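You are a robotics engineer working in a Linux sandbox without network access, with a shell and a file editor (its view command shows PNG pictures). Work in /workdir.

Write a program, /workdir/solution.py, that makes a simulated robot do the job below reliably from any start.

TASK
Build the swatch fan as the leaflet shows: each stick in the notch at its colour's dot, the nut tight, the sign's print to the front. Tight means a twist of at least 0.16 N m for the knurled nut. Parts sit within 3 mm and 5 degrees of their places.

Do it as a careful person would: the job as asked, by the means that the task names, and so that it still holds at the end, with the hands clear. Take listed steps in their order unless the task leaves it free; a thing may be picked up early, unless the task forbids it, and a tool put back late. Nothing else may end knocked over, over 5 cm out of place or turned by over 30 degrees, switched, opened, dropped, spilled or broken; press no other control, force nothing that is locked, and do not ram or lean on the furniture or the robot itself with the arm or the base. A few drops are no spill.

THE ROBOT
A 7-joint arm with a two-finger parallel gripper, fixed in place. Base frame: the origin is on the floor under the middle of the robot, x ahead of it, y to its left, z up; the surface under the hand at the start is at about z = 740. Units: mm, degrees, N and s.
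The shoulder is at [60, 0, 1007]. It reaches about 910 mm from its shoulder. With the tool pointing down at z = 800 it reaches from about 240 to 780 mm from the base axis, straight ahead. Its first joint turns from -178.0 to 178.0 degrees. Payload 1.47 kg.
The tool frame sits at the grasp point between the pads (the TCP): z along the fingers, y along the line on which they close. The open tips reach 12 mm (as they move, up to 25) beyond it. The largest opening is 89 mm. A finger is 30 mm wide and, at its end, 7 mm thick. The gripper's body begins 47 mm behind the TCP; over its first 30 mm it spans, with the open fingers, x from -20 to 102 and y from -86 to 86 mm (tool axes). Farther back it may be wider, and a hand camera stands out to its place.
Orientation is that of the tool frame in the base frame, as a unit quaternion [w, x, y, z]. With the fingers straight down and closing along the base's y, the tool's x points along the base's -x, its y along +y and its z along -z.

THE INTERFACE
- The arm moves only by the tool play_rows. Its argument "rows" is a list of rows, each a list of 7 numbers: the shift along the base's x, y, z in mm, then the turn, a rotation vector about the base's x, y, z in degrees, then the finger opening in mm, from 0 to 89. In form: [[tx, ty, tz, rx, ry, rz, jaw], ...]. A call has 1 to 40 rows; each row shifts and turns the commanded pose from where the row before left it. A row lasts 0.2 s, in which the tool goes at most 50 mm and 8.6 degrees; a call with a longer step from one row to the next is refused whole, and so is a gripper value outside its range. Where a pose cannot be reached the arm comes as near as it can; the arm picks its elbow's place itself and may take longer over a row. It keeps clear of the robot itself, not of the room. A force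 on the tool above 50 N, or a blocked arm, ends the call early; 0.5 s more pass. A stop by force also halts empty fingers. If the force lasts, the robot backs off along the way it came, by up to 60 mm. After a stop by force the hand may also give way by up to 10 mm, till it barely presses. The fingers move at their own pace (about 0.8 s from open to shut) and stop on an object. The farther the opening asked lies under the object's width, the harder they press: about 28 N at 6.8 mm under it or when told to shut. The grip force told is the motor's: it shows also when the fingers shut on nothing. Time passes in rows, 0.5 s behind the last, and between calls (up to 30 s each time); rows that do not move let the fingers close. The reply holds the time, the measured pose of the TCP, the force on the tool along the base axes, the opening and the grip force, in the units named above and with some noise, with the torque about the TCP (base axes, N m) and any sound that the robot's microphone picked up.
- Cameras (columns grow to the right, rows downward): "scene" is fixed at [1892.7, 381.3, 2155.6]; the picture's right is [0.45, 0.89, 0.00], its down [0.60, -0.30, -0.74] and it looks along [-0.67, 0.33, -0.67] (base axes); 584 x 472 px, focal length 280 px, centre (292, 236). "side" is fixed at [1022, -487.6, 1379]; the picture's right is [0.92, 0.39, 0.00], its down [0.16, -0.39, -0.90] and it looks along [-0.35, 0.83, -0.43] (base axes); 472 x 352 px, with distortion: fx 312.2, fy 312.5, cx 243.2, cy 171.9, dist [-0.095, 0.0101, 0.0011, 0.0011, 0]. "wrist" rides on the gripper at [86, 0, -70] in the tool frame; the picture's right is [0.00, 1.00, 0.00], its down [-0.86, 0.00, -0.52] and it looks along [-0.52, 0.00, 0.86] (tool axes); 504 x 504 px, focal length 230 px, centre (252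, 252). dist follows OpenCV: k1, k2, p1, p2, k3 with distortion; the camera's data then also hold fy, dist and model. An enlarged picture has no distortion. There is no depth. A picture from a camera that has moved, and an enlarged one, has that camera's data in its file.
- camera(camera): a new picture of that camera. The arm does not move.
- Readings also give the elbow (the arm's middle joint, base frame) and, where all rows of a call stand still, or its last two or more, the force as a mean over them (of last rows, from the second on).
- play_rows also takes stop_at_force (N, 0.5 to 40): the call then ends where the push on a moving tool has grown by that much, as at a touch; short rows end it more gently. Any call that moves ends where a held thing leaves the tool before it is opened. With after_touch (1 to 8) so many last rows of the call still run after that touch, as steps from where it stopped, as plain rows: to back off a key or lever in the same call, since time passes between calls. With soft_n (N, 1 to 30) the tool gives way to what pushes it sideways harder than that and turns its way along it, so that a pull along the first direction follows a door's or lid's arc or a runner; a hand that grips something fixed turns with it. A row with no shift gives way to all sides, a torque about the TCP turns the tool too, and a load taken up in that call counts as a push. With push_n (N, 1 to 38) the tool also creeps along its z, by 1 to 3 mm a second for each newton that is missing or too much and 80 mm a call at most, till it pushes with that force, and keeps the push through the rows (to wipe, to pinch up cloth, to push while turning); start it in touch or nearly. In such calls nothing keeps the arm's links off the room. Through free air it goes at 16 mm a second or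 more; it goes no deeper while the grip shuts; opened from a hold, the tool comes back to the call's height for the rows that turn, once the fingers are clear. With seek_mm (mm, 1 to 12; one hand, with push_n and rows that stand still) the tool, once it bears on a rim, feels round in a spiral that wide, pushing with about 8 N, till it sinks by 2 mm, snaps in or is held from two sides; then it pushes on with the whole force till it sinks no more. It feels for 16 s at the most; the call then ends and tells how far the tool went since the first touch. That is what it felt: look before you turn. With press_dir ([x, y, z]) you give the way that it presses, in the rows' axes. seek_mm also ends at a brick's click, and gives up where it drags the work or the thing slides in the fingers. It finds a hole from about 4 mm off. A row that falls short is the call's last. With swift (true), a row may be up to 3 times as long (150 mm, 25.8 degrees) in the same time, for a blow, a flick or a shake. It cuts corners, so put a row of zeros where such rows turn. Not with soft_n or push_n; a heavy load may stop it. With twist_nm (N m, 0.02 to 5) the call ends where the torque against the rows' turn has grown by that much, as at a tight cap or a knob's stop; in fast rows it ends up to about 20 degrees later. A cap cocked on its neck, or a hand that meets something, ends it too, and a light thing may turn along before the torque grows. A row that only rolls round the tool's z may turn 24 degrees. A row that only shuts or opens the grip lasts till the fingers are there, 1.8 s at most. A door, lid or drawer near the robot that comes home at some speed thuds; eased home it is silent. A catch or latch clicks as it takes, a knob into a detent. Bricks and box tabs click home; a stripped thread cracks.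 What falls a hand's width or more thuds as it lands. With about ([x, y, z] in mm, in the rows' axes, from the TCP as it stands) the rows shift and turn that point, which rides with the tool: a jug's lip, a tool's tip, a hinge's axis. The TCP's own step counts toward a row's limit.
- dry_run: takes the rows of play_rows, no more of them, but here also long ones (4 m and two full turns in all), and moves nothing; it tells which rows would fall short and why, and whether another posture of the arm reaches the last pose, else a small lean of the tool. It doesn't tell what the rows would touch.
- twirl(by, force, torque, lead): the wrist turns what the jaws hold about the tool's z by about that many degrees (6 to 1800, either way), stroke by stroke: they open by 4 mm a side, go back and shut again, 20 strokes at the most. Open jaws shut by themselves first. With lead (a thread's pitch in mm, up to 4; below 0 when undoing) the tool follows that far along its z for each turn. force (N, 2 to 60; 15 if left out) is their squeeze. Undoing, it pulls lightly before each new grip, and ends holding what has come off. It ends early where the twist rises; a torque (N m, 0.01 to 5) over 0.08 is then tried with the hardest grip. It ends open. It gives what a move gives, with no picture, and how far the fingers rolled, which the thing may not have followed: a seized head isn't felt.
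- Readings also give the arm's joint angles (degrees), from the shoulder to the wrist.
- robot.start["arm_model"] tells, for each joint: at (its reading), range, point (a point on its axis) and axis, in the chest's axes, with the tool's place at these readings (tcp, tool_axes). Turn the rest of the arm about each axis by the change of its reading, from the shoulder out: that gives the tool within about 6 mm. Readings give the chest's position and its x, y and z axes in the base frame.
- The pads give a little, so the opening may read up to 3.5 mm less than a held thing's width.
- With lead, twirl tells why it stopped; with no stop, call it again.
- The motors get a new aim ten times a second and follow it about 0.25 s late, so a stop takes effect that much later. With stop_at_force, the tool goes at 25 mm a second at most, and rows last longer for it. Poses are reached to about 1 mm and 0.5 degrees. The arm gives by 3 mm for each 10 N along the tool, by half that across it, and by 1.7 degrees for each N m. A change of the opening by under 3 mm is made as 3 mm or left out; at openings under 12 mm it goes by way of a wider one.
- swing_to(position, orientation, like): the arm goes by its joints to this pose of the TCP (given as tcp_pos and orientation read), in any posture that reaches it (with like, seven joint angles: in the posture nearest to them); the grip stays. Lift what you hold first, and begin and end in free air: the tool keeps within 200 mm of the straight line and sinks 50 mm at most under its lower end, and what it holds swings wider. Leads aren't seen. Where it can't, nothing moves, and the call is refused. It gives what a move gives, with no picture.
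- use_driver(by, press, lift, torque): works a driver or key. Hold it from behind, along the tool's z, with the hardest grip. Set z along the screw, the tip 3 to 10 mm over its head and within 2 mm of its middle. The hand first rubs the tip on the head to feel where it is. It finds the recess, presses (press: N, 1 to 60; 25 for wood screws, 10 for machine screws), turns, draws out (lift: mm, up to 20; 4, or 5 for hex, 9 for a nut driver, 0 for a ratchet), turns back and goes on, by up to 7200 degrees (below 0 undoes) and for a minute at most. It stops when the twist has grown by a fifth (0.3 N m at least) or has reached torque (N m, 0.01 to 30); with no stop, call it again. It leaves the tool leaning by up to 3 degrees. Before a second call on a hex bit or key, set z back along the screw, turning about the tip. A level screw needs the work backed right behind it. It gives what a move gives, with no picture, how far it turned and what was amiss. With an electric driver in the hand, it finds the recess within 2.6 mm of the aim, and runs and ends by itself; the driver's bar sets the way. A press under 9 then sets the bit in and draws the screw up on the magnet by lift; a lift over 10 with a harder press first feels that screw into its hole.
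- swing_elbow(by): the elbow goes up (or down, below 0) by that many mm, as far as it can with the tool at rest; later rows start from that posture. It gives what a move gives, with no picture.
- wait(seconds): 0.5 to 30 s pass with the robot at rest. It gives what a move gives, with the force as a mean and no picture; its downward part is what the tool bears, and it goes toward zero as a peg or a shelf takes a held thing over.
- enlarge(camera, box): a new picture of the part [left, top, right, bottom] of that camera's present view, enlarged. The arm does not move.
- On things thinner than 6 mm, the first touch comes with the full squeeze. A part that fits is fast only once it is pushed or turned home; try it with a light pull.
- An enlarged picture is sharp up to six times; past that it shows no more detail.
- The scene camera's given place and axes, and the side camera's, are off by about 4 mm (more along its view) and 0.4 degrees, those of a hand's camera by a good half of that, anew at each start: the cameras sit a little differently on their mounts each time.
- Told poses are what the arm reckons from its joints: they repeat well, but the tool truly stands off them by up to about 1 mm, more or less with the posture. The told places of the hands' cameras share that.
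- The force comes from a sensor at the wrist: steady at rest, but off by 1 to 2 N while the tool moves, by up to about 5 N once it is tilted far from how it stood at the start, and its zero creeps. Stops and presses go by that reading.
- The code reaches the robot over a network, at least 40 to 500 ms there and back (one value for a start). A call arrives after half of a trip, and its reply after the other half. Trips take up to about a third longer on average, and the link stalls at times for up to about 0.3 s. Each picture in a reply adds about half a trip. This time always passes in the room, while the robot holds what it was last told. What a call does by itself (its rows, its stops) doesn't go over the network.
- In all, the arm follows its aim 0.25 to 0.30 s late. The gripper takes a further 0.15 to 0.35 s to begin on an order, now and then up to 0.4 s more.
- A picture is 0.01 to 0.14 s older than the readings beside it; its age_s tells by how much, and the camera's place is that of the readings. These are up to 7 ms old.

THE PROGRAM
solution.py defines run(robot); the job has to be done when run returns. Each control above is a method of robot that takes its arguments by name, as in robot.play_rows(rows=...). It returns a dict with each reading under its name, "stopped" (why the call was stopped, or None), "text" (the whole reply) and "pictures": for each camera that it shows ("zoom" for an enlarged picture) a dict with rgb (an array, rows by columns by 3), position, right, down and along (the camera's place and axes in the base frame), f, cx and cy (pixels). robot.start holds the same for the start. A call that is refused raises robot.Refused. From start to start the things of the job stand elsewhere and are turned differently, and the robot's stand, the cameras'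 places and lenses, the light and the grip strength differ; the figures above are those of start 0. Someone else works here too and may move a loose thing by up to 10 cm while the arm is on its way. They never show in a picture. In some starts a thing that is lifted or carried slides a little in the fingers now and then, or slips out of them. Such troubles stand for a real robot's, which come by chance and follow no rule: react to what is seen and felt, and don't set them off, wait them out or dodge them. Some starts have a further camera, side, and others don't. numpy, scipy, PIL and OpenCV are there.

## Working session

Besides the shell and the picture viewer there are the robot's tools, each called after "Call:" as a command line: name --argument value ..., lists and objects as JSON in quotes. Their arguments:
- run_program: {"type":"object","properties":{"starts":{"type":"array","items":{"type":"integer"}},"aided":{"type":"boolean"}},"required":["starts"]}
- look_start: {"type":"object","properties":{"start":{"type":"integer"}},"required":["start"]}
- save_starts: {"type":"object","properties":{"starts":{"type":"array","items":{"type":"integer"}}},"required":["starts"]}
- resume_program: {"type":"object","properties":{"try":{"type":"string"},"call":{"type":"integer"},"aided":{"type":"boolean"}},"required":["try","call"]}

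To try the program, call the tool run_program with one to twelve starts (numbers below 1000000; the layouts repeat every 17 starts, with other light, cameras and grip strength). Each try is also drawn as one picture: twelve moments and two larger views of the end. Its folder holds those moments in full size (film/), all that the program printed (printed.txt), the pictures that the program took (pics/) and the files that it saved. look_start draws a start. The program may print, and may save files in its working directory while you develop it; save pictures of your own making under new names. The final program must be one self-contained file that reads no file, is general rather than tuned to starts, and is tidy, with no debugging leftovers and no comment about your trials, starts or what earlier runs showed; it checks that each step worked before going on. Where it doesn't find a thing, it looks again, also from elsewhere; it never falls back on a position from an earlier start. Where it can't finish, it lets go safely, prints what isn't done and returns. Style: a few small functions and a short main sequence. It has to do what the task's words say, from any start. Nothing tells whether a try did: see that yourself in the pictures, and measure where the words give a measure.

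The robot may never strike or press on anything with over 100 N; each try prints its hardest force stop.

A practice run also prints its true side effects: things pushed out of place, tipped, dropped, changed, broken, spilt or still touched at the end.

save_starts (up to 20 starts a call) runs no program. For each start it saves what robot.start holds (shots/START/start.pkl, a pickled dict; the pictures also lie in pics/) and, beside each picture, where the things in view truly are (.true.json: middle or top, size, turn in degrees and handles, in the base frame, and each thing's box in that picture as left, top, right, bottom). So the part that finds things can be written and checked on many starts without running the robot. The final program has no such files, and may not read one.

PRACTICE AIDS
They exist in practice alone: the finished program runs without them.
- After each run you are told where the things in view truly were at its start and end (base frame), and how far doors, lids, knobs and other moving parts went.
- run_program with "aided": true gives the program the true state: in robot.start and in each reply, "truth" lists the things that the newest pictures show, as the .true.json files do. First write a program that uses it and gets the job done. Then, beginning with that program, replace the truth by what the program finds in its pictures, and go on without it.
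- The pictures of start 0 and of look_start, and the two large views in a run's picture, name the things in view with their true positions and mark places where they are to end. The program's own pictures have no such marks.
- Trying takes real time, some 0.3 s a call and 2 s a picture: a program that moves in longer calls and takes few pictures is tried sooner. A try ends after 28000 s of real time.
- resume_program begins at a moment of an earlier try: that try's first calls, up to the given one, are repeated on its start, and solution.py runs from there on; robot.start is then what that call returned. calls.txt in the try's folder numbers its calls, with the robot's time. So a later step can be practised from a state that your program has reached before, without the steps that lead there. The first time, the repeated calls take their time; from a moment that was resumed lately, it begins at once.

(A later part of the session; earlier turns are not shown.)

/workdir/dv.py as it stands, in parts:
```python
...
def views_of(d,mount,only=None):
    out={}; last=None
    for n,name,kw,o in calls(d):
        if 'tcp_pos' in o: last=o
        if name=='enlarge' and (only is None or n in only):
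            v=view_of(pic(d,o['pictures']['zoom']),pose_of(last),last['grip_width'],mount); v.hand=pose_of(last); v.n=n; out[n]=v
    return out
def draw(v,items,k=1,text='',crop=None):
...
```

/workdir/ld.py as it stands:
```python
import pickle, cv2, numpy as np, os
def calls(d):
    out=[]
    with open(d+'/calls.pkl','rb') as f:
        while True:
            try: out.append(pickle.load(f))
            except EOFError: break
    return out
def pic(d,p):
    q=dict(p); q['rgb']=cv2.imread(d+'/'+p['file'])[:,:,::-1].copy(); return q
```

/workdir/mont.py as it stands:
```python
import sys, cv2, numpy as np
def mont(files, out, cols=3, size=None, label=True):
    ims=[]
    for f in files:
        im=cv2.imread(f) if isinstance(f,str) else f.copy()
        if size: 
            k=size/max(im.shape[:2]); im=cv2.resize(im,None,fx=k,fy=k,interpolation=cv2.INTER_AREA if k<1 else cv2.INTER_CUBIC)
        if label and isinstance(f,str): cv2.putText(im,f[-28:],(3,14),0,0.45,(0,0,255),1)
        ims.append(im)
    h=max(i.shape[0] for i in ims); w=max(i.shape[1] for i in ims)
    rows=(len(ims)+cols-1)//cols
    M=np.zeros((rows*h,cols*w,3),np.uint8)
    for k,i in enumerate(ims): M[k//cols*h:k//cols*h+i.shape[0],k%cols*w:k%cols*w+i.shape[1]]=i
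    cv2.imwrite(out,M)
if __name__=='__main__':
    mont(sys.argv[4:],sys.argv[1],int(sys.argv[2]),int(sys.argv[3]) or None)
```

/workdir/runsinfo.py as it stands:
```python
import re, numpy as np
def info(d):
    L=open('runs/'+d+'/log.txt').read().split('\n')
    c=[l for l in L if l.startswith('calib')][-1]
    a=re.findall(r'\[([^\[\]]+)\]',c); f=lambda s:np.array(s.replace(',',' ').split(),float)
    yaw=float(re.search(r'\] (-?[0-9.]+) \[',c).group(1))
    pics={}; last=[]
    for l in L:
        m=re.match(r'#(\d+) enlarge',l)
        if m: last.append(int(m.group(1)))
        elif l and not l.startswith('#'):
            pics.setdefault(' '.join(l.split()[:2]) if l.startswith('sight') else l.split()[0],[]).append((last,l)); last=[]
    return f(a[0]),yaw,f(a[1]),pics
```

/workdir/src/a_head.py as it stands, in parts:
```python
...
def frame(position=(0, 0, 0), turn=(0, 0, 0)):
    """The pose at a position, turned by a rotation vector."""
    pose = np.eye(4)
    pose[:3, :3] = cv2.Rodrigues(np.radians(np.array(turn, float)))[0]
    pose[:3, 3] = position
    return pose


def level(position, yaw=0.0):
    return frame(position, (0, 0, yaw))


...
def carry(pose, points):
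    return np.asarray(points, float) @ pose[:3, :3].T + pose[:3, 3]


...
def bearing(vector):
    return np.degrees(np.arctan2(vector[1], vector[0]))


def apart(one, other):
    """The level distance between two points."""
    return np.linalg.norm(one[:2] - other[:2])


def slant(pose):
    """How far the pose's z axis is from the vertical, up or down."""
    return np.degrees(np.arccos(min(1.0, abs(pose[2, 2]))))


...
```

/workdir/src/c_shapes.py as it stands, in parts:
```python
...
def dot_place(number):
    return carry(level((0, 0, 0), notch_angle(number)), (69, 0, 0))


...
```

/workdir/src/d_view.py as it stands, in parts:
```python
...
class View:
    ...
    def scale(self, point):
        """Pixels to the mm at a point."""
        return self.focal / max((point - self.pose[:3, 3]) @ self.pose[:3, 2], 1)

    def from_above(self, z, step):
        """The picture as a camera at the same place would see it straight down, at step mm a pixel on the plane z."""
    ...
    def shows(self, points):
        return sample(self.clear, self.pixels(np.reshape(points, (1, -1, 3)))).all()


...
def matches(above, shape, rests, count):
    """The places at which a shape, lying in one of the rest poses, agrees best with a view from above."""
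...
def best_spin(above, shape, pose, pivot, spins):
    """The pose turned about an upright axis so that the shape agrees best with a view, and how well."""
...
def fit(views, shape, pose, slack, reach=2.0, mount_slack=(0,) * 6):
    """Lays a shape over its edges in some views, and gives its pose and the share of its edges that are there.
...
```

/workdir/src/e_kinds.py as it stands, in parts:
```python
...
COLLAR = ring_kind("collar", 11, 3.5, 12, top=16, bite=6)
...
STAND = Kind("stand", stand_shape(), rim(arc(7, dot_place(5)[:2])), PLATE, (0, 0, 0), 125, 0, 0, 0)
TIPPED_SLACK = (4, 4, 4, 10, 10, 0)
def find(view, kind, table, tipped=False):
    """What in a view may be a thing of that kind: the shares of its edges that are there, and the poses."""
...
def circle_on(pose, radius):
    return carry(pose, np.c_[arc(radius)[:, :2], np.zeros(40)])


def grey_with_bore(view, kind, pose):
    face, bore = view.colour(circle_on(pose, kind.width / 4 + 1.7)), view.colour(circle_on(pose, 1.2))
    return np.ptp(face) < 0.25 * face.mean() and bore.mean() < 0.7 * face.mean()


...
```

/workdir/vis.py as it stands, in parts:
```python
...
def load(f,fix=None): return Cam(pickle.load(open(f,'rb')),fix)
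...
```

View /workdir/v/a.png

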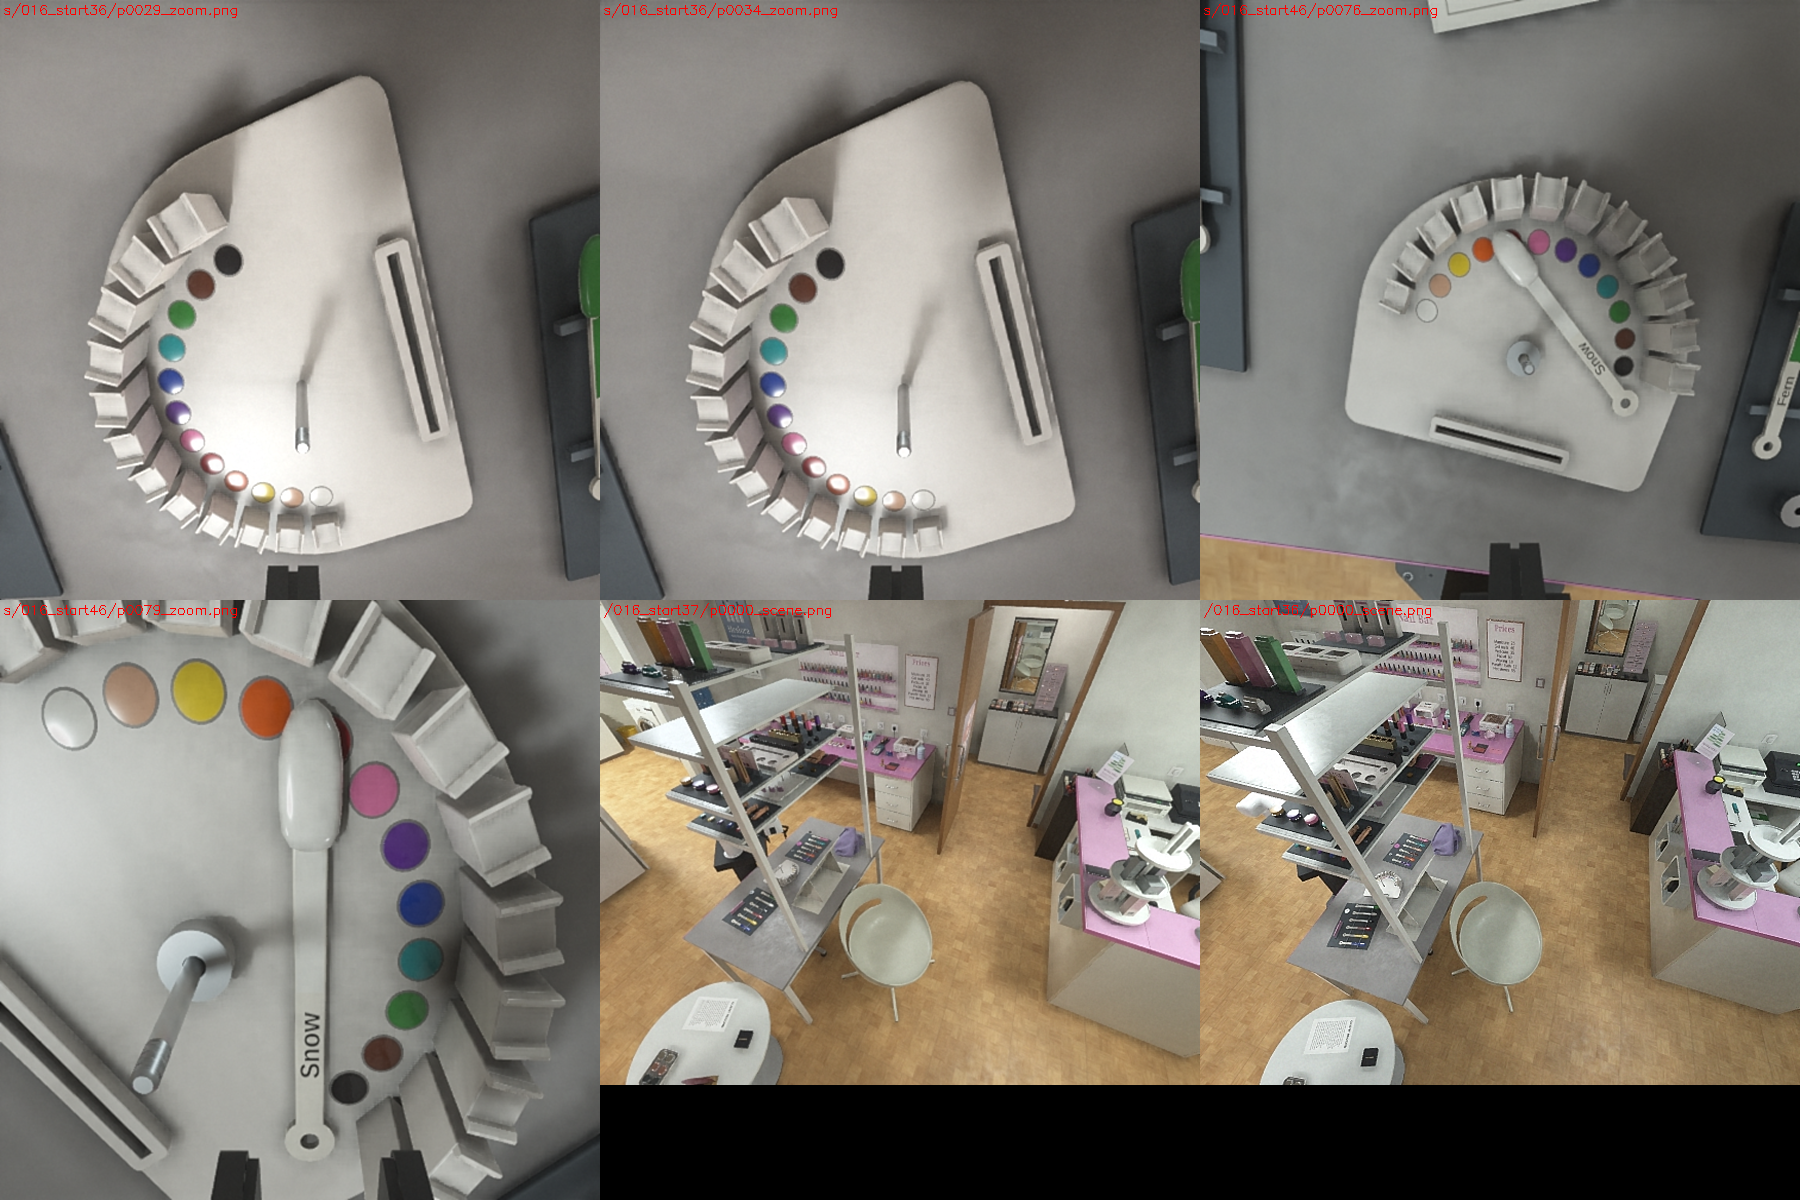

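```bash
cd /workdir && cat > t24.py <<'E'
from dv import *
def post(x,y,yaw): return level((x,y,754),yaw)@frame((0,-14.3,0))
ims=[]
for d,ns,T in (('016_start36',(29,34,39),post(498,363,58)),('016_start47',(43,45,47,49,51),post(458,-149,-173))):
    vs=views_of('runs/'+d,np.zeros(6),ns)
    for n,v in vs.items():
        f=sorted(find(v,STAND,740),key=lambda x:-x[0])
        above=v.from_above(754,1.0); m=matches(above,STAND.mark,[level((0,0,754))],200)
        dot=carry(T,dot_place(5)); rank=[i for i,(pl,_) in enumerate(m) if apart(pl,dot)<6]
        p,s=fit([v],STAND.shape,T,(4,4,10,1,1,4),4.0)
        print(d,n,[(round(s,2),p[:3,3].round(1).tolist(),round(bearing(p[:3,0]),1)) for s,p in f[:2]],'rank',rank,len(m),'true fit',round(s,2),p[:3,3],round(bearing(p[:3,0]),1), [round(best_spin(above,STAND.shape,m[i][1],m[i][0],np.arange(360))[1],2) for i in rank])
        ims.append(draw(v,[(STAND.shape,f[0][1])],1,f'{d} {n}'))
mont(ims,'v/a.png',4)
E
python t24.py
```

```text
016_start36 29 [(np.float64(0.45), [505.1, 354.7, 750.9], np.float64(73.5)), (np.float64(0.45), [508.4, 354.6, 757.4], np.float64(59.2))] rank [18] 51 true fit 0.4 [509.71 356.79 757.75] 58.8 [np.float64(0.54)]
016_start36 34 [(np.float64(0.45), [509.1, 354.6, 757.4], np.float64(59.1)), (np.float64(0.41), [506.1, 354.5, 753.0], np.float64(44.2))] rank [18] 50 true fit 0.39 [510.28 356.81 758.4 ] 58.7 [np.float64(0.54)]
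016_start36 39 [(np.float64(0.45), [505.3, 354.3, 750.4], np.float64(73.5)), (np.float64(0.44), [509.1, 355.0, 757.0], np.float64(59.0))] rank [21] 51 true fit 0.4 [509.9  356.25 757.06] 58.8 [np.float64(0.53)]
016_start47 43 [(np.float64(0.8), [452.9, -135.5, 751.3], np.float64(-173.1)), (np.float64(0.52), [453.1, -135.3, 751.0], np.float64(172.1))] rank [11] 55 true fit 0.8 [ 452.94 -135.55  751.36] -173.1 [np.float64(0.79)]
016_start47 45 [(np.float64(0.7), [457.9, -133.2, 750.9], np.float64(-173.1)), (np.float64(0.43), [457.2, -133.5, 753.3], np.float64(172.6))] rank [12] 33 true fit 0.69 [ 457.73 -133.52  751.46] -173.0 [np.float64(0.66)]
016_start47 47 [(np.float64(0.72), [453.5, -133.5, 751.0], np.float64(-173.1)), (np.float64(0.47), [453.6, -133.5, 752.0], np.float64(-158.6))] rank [11] 32 true fit 0.72 [ 453.54 -133.5   750.99] -173.1 [np.float64(0.51)]
016_start47 49 [(np.float64(0.54), [454.3, -136.0, 753.3], np.float64(-172.8)), (np.float64(0.51), [453.9, -136.8, 753.0], np.float64(-158.6))] rank [10] 30 true fit 0.8 [ 453.88 -137.2   751.32] -173.2 [np.float64(0.63)]
016_start47 51 [(np.float64(0.47), [457.4, -136.2, 752.4], np.float64(172.3)), (np.float64(0.44), [456.8, -136.9, 751.6], np.float64(-143.6))] rank [] 22 true fit 0.73 [ 457.7  -137.32  750.99] -173.1 []
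```

View /workdir/v/a.png

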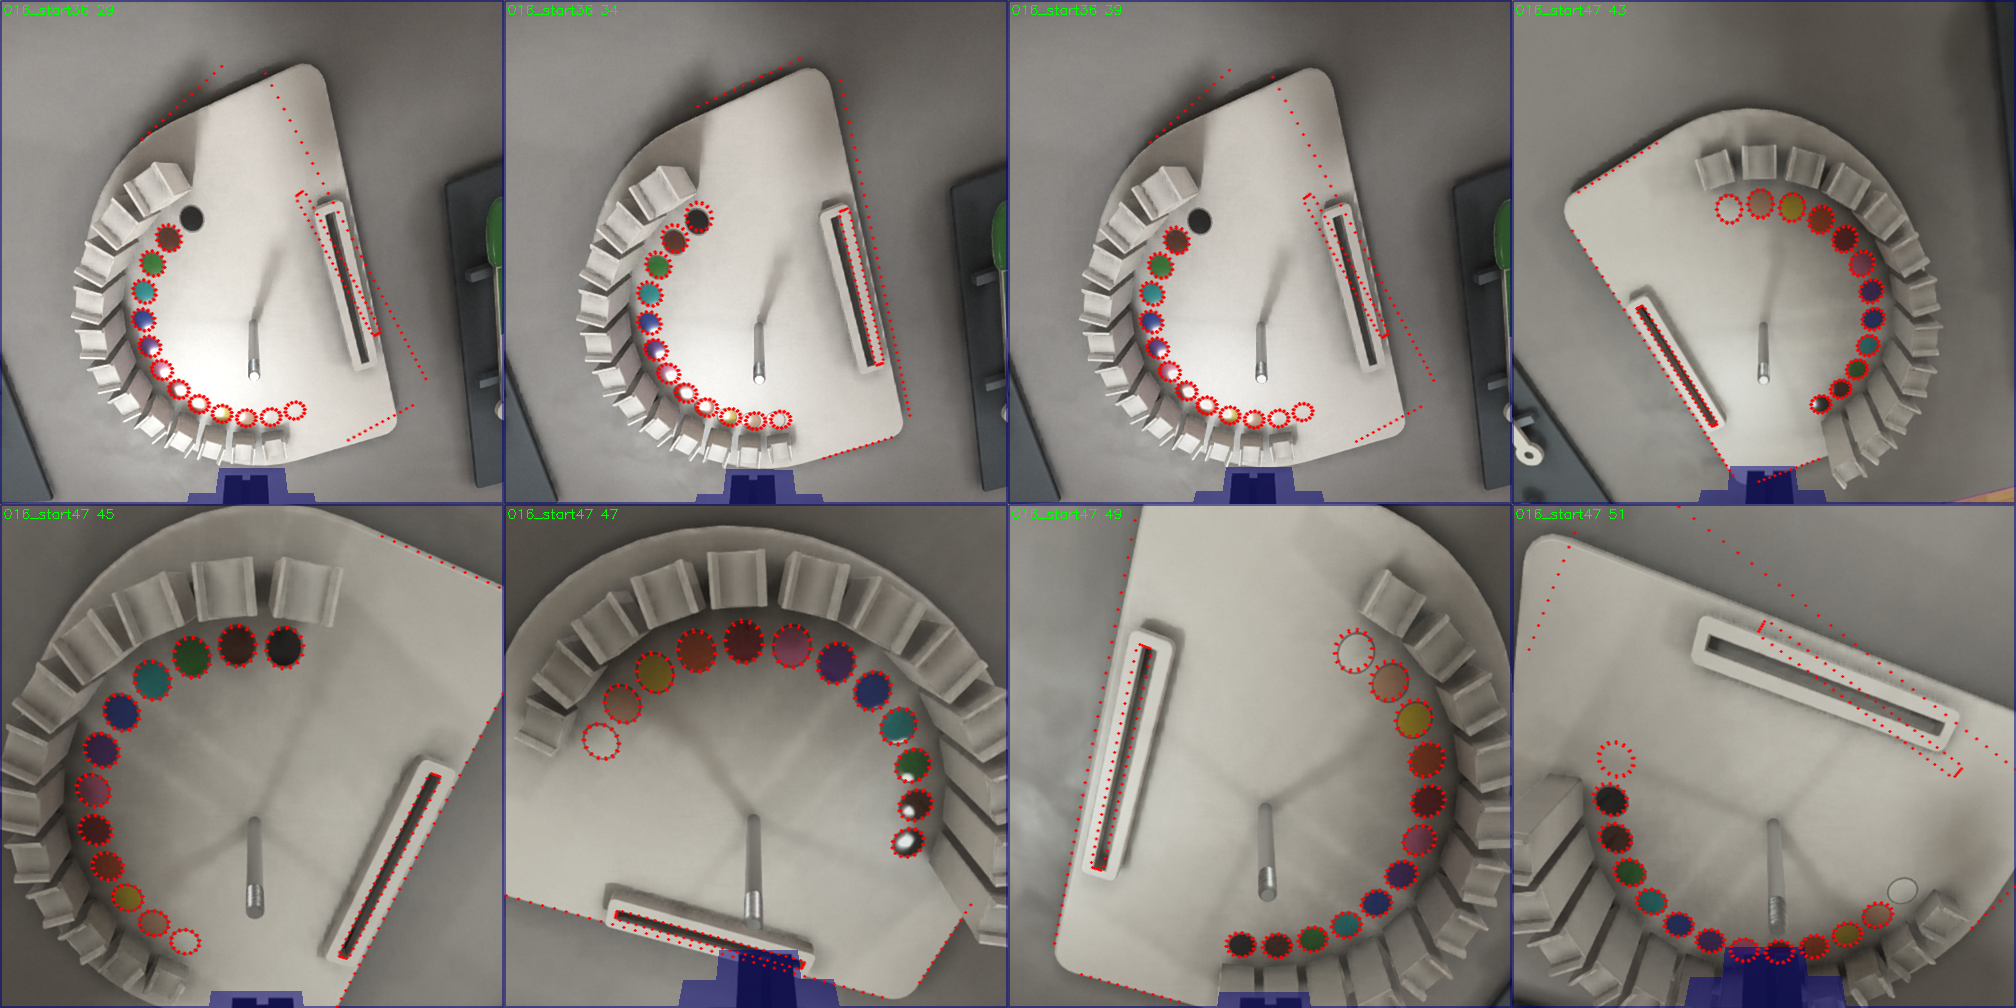

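```bash
cd /workdir && grep -h -i 'guess\|sight' runs/013_start3/log.txt | head -8 | cut -c1-160; cat > t25.py <<'E'
from dv import *
from runsinfo import info
d='016_start37'; st,yaw,mount,pics=info(d)
ov=pics['stand'][0][0][:-1]
vs=views_of('runs/'+d,mount,ov); ims=[]
for n,v in vs.items():
    f=[(s,p) for t in (False,True) for s,p in find(v,COLLAR,740,t) if s>0.4]
    print(n,[(round(s,2),p[:3,3].round().tolist(),round(slant(p))) for s,p in f])
    ims.append(draw(v,[(COLLAR.shape,p) for s,p in f],1,str(n)))
mont(ims[8:],'v/a.png',4)
E
python t25.py
```

```text
guess 0.68 [109.68 576.1  752.99] 78 True
sight collar None [105.36 580.07 754.24] []
guess 0.66 [694.26 575.62 752.91] 20 False
guess 0.66 [140.45 545.54 752.93] 79 True
sight collar None [135.56 548.8  754.12] [(0.3, array([115.04, 569.48, 752.29]), 59.6, 56), (0.23, array([112.58, 575.76, 749.8 ]), 40.1, 21)]
guess 0.66 [667.61  43.98 753.08] 86 True
sight collar None [671.83  39.74 753.52] [(0.35, array([689.77,   9.86, 750.58]), 39.1, 64), (0.29, array([696.38,   9.64, 751.3 ]), 53.7, 50)]
guess 0.65 [545.45 181.43 752.75] 65 True
3 [(np.float64(0.49), [286.0, -154.0, 753.0], 20)]
4 [(np.float64(0.49), [286.0, -154.0, 753.0], 21)]
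6 []
7 []
9 [(np.float64(0.5), [542.0, 187.0, 753.0], 27), (np.float64(0.47), [632.0, 84.0, 752.0], 24), (np.float64(0.47), [664.0, 50.0, 753.0], 25), (np.float64(0.48), [573.0, 150.0, 752.0], 20), (np.float64(0.53), [603.0, 116.0, 753.0], 26)]
10 [(np.float64(0.58), [664.0, 48.0, 752.0], 24), (np.float64(0.46), [693.0, 14.0, 752.0], 30)]
12 [(np.float64(0.44), [512.0, 119.0, 754.0], 24), (np.float64(0.51), [633.0, 83.0, 752.0], 19), (np.float64(0.5), [602.0, 117.0, 752.0], 18), (np.float64(0.7), [272.0, 424.0, 753.0], 66), (np.float64(0.73), [272.0, 424.0, 753.0], 3)]
13 []
15 [(np.float64(0.52), [218.0, 405.0, 753.0], 83), (np.float64(0.6), [176.0, 512.0, 753.0], 85), (np.float64(0.61), [209.0, 480.0, 753.0], 88), (np.float64(0.63), [143.0, 544.0, 753.0], 79), (np.float64(0.55), [143.0, 544.0, 753.0], 11), (np.float64(0.57), [209.0, 480.0, 753.0], 12)]
16 [(np.float64(0.56), [517.0, 114.0, 753.0], 28), (np.float64(0.5), [605.0, 109.0, 752.0], 13), (np.float64(0.6), [575.0, 144.0, 752.0], 74), (np.float64(0.58), [636.0, 76.0, 753.0], 89), (np.float64(0.43), [487.0, 378.0, 752.0], 67), (np.float64(0.55), [636.0, 75.0, 753.0], 11)]
18 [(np.float64(0.47), [278.0, 417.0, 752.0], 7), (np.float64(0.57), [178.0, 512.0, 753.0], 85), (np.float64(0.54), [244.0, 449.0, 753.0], 68), (np.float64(0.57), [211.0, 481.0, 753.0], 77), (np.float64(0.61), [145.0, 544.0, 753.0], 87), (np.float64(0.57), [178.0, 512.0, 753.0], 13), (np.float64(0.61), [112.0, 576.0, 753.0], 81)]
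19 [(np.float64(0.48), [516.0, 113.0, 753.0], 22), (np.float64(0.42), [577.0, 146.0, 753.0], 23), (np.float64(0.62), [668.0, 42.0, 752.0], 88), (np.float64(0.65), [637.0, 77.0, 753.0], 87), (np.float64(0.48), [637.0, 77.0, 753.0], 12)]
21 [(np.float64(0.55), [150.0, 542.0, 752.0], 41), (np.float64(0.44), [185.0, 508.0, 752.0], 24), (np.float64(0.58), [117.0, 574.0, 752.0], 28), (np.float64(0.51), [216.0, 478.0, 752.0], 33)]
22 [(np.float64(0.47), [119.0, 574.0, 753.0], 22), (np.float64(0.45), [183.0, 510.0, 752.0], 25), (np.float64(0.55), [251.0, 446.0, 752.0], 39), (np.float64(0.55), [151.0, 542.0, 752.0], 32), (np.float64(0.59), [217.0, 477.0, 752.0], 26), (np.float64(0.47), [284.0, 415.0, 752.0], 27)]
24 [(np.float64(0.77), [150.0, 545.0, 705.0], 0), (np.float64(0.74), [188.0, 508.0, 702.0], 0), (np.float64(0.7), [113.0, 579.0, 713.0], 0), (np.float64(0.5), [183.0, 509.0, 752.0], 29), (np.float64(0.41), [117.0, 572.0, 752.0], 37), (np.float64(0.53), [150.0, 541.0, 752.0], 35), (np.float64(0.6), [-89.0, 212.0, 754.0], 84)]
25 [(np.float64(0.77), [150.0, 545.0, 702.0], 0), (np.float64(0.77), [188.0, 508.0, 702.0], 0), (np.float64(0.65), [114.0, 579.0, 714.0], 0), (np.float64(0.46), [217.0, 477.0, 752.0], 40), (np.float64(0.48), [151.0, 540.0, 752.0], 30), (np.float64(0.46), [184.0, 508.0, 752.0], 28), (np.float64(0.57), [522.0, 109.0, 753.0], 78), (np.float64(0.51), [118.0, 573.0, 752.0], 22)]
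```

View /workdir/v/a.png

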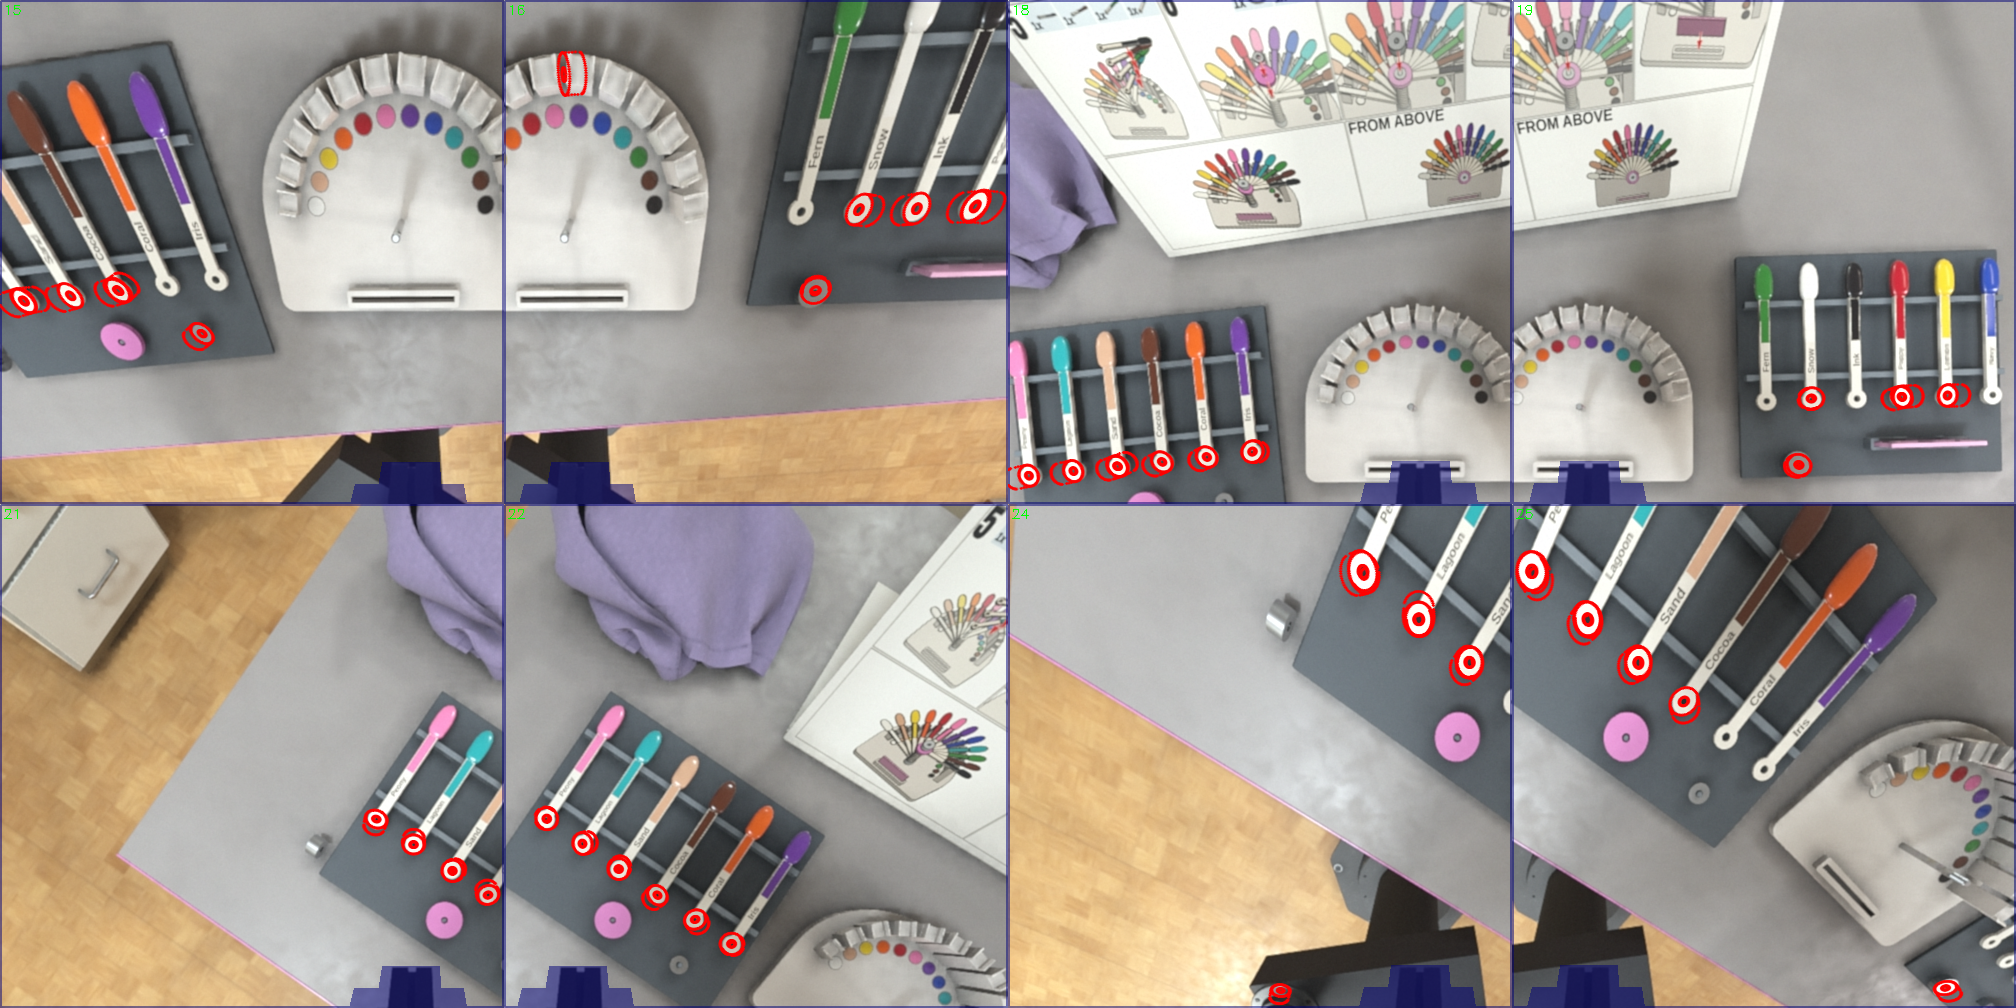

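```bash
cd /workdir && for d in 013_start3 013_start7 013_start16 016_start41 016_start43 014_start22 014_start28 016_start49 016_start38 016_start34 016_start44 016_start46; do echo $d $(grep -h 'sight collar' runs/$d/log.txt | wc -l) $(grep -h 'sight collar' runs/$d/log.txt | grep -v '\[(0\.[0-5]\|\[\]' | head -1 | cut -c1-130); done; python - <<'E'
import json,glob
for s in range(17):
    for f in sorted(glob.glob(f'/workdir/shots/{s}/pics/*.true.json')):
        t=json.load(open(f)); t=t if isinstance(t,list) else t.get('things',t)
        c=[x for x in t if 'collar' in x['name']]
        if c: print(s,{k:v for k,v in c[0].items() if k not in('box','name')}); break
E
```

```text
013_start3 11 sight collar None [ 51.57 556.96 752.3 ] [(0.86, array([ 55.72, 553.35, 751.27]), 138.2, 90), (0.39, array([ 56.08, 553. , 752.75
013_start7 3 sight collar None [347.32 193.66 749.08] [(0.9, array([343.42, 205.85, 753.9 ]), 179.8, 37), (0.89, array([343.42, 205.85, 753.89]
013_start16 1 sight collar None [142.83 515.15 752.16] [(0.86, array([142.82, 515.7 , 760.43]), 0.0, 0)]
016_start41 2 sight collar None [346.7 205.22 748.5 ] [(0.92, array([344.09, 206.33, 755.11]), -159.0, 36), (0.72, array([343.82, 206.36, 755.5
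016_start43 1 sight collar None [402.65 294.74 755.73] [(0.83, array([402.78, 294.6 , 760.23]), 0.0, 0)]
014_start22 1 sight collar None [184.35 552.75 744.87] [(0.87, array([183.76, 552.7 , 751.56]), 0.0, 0)]
014_start28 1 sight collar None [138.57 436.3 747.96] [(0.79, array([138.39, 436.1 , 751.99]), 0.0, 0)]
016_start49 1 sight collar None [264.82 304.37 746.03] [(0.83, array([264.84, 304.08, 752.25]), -0.0, 1), (0.83, array([264.84, 304.08, 752.25])
016_start38 1 sight collar None [349.8 310.38 748.41] [(0.88, array([351.61, 309.57, 752.39]), 0.0, 0)]
016_start34 1 sight collar None [146.41 510.49 755.88] [(0.88, array([145.94, 510.49, 760.01]), -0.0, 0)]
016_start44 1 sight collar None [-11.22 579.52 744.6 ] [(0.85, array([-10.98, 579.27, 751.78]), 0.0, 0)]
016_start46 1 sight collar None [ 51.59 598.79 745.16] [(0.91, array([ 52.59, 598.58, 752.36]), 0.0, 0)]
1 {'centre': [422.0, 580.0, 746.0], 'size': [22.0, 22.0, 12.0], 'yaw': -108.0, 'tilt': 0, 'foot_top_z': [740.0, 752.0]}
4 {'centre': [351.0, 310.0, 746.0], 'size': [22.0, 22.0, 12.0], 'yaw': 150.0, 'tilt': 0, 'foot_top_z': [740.0, 752.0]}
6 {'centre': [102.0, 465.0, 746.0], 'size': [22.0, 22.0, 12.0], 'yaw': 27.0, 'tilt': 0, 'foot_top_z': [740.0, 752.0]}
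7 {'centre': [348.0, 207.0, 751.0], 'size': [22.0, 22.0, 12.0], 'yaw': 23.0, 'tilt': 37, 'foot_top_z': [738.0, 764.0]}
8 {'centre': [130.0, 515.0, 746.0], 'size': [22.0, 22.0, 12.0], 'yaw': -25.0, 'tilt': 0, 'foot_top_z': [740.0, 752.0]}
9 {'centre': [402.0, 294.0, 754.0], 'size': [22.0, 22.0, 12.0], 'yaw': -73.0, 'tilt': 0, 'foot_top_z': [748.0, 760.0]}
10 {'centre': [-10.0, 579.0, 746.0], 'size': [22.0, 22.0, 12.0], 'yaw': 110.0, 'tilt': 0, 'foot_top_z': [740.0, 752.0]}
11 {'centre': [138.0, 437.0, 746.0], 'size': [22.0, 22.0, 12.0], 'yaw': 96.0, 'tilt': 0, 'foot_top_z': [740.0, 752.0]}
12 {'centre': [52.0, 599.0, 746.0], 'size': [22.0, 22.0, 12.0], 'yaw': 74.0, 'tilt': 0, 'foot_top_z': [740.0, 752.0]}
13 {'centre': [359.0, 236.0, 754.0], 'size': [22.0, 22.0, 12.0], 'yaw': -143.0, 'tilt': 0, 'foot_top_z': [748.0, 760.0]}
14 {'centre': [51.0, 643.0, 746.0], 'size': [22.0, 22.0, 12.0], 'yaw': -137.0, 'tilt': 0, 'foot_top_z': [740.0, 752.0]}
15 {'centre': [264.0, 303.0, 746.0], 'size': [22.0, 22.0, 12.0], 'yaw': 112.0, 'tilt': 0, 'foot_top_z': [740.0, 752.0]}
16 {'centre': [143.0, 516.0, 754.0], 'size': [22.0, 22.0, 12.0], 'yaw': -62.0, 'tilt': 0, 'foot_top_z': [748.0, 760.0]}
```

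```bash
cd /workdir && cat > t26.py <<'E'
from dv import *
from runsinfo import info
def ring(p,yaw,tilt): return level(p,yaw)@frame(turn=(0,tilt,0))
ims=[]
for d,T in (('013_start3',None),('016_start37',None),('013_start7',7),('016_start41',7)):
    st,yaw,mount,pics=info(d)
    P=np.array((55.7,553.35,751.3)) if T is None else np.array((344,206,754.5))
    vs=views_of('runs/'+d,mount)
    first=[p[0][-1] for p in pics['sight collar']] if 'sight collar' in pics else [99]
    for n,v in vs.items():
        if n>first[-1] or v.scale(P)>2.2 or not v.shows(circle_on(frame(P),16)): continue
        above=v.from_above(756,1.0)
        rests=[level((0,0,753),yaw)@frame(turn=(0,tilt,0)) for tilt in (25,45,67,90) for yaw in range(0,360,20)]
        m=matches(above,COLLAR.mark,rests,60)
        out=[]
        for i,(pl,pose) in enumerate(m):
            if apart(pl,P)<16:
                p,s=fit([v],COLLAR.shape,pose,TIPPED_SLACK); sg=v.pose[:3,3]-p[:3,3]
                out.append((i,round(s,2),round(slant(p)),round(float(sg@p[:3,2]/np.linalg.norm(sg)),2),bool(grey_with_bore(v,COLLAR,p))))
                if len(out)==1: ims.append(draw(v,[(COLLAR.shape,p)],4,f'{d[4:]} {n}',(P,24)))
        if not out: ims.append(draw(v,[],4,f'{d[4:]} {n}',(P,24)))
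        print(d,n,round(v.scale(P),2),len(m),out)
mont(ims,'v/a.png',8,230)
E
python t26.py
```

```text
013_start3 22 0.98 60 [(4, np.float64(0.49), 29, 0.88, False)]
013_start3 25 1.38 60 [(4, np.float64(0.41), 48, 0.69, False), (34, np.float64(0.4), 37, 0.6, False)]
013_start3 50 1.24 60 [(11, np.float64(0.28), 25, 0.94, True), (14, np.float64(0.5), 31, 0.92, False), (37, np.float64(0.34), 59, 0.66, False)]
013_start3 59 1.27 60 [(9, np.float64(0.43), 24, 0.99, False), (16, np.float64(0.48), 34, 0.91, False), (23, np.float64(0.33), 67, 0.49, True)]
013_start3 107 1.3 60 [(8, np.float64(0.89), 90, 0.33, True), (11, np.float64(0.75), 52, 0.33, True)]
013_start3 152 1.32 60 []
016_start37 21 0.97 60 [(6, np.float64(0.32), 26, 0.91, False), (46, np.float64(0.32), 69, 0.37, False), (51, np.float64(0.41), 39, 0.54, True)]
016_start37 24 1.37 60 [(5, np.float64(0.36), 22, 1.0, False), (6, np.float64(0.3), 51, 0.79, False), (34, np.float64(0.34), 46, 0.46, False)]
013_start7 13 0.91 60 [(16, np.float64(0.42), 40, 0.94, False)]
013_start7 16 1.0 60 [(4, np.float64(0.83), 37, 0.52, True), (5, np.float64(0.7), 84, 0.5, True)]
013_start7 17 1.0 60 [(8, np.float64(0.82), 38, 0.51, True), (21, np.float64(0.7), 83, 0.51, True)]
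013_start7 26 0.87 60 [(0, np.float64(0.84), 36, 0.78, True), (1, np.float64(0.84), 74, 0.78, True)]
013_start7 74 1.18 60 []
016_start41 13 0.91 60 [(6, np.float64(0.44), 50, 0.97, False)]
016_start41 16 1.0 60 [(3, np.float64(0.89), 38, 0.52, True), (5, np.float64(0.76), 81, 0.52, True)]
016_start41 17 1.0 60 [(6, np.float64(0.87), 38, 0.52, True), (14, np.float64(0.73), 82, 0.52, True)]
016_start41 26 0.87 60 [(0, np.float64(0.87), 36, 0.76, True)]
```

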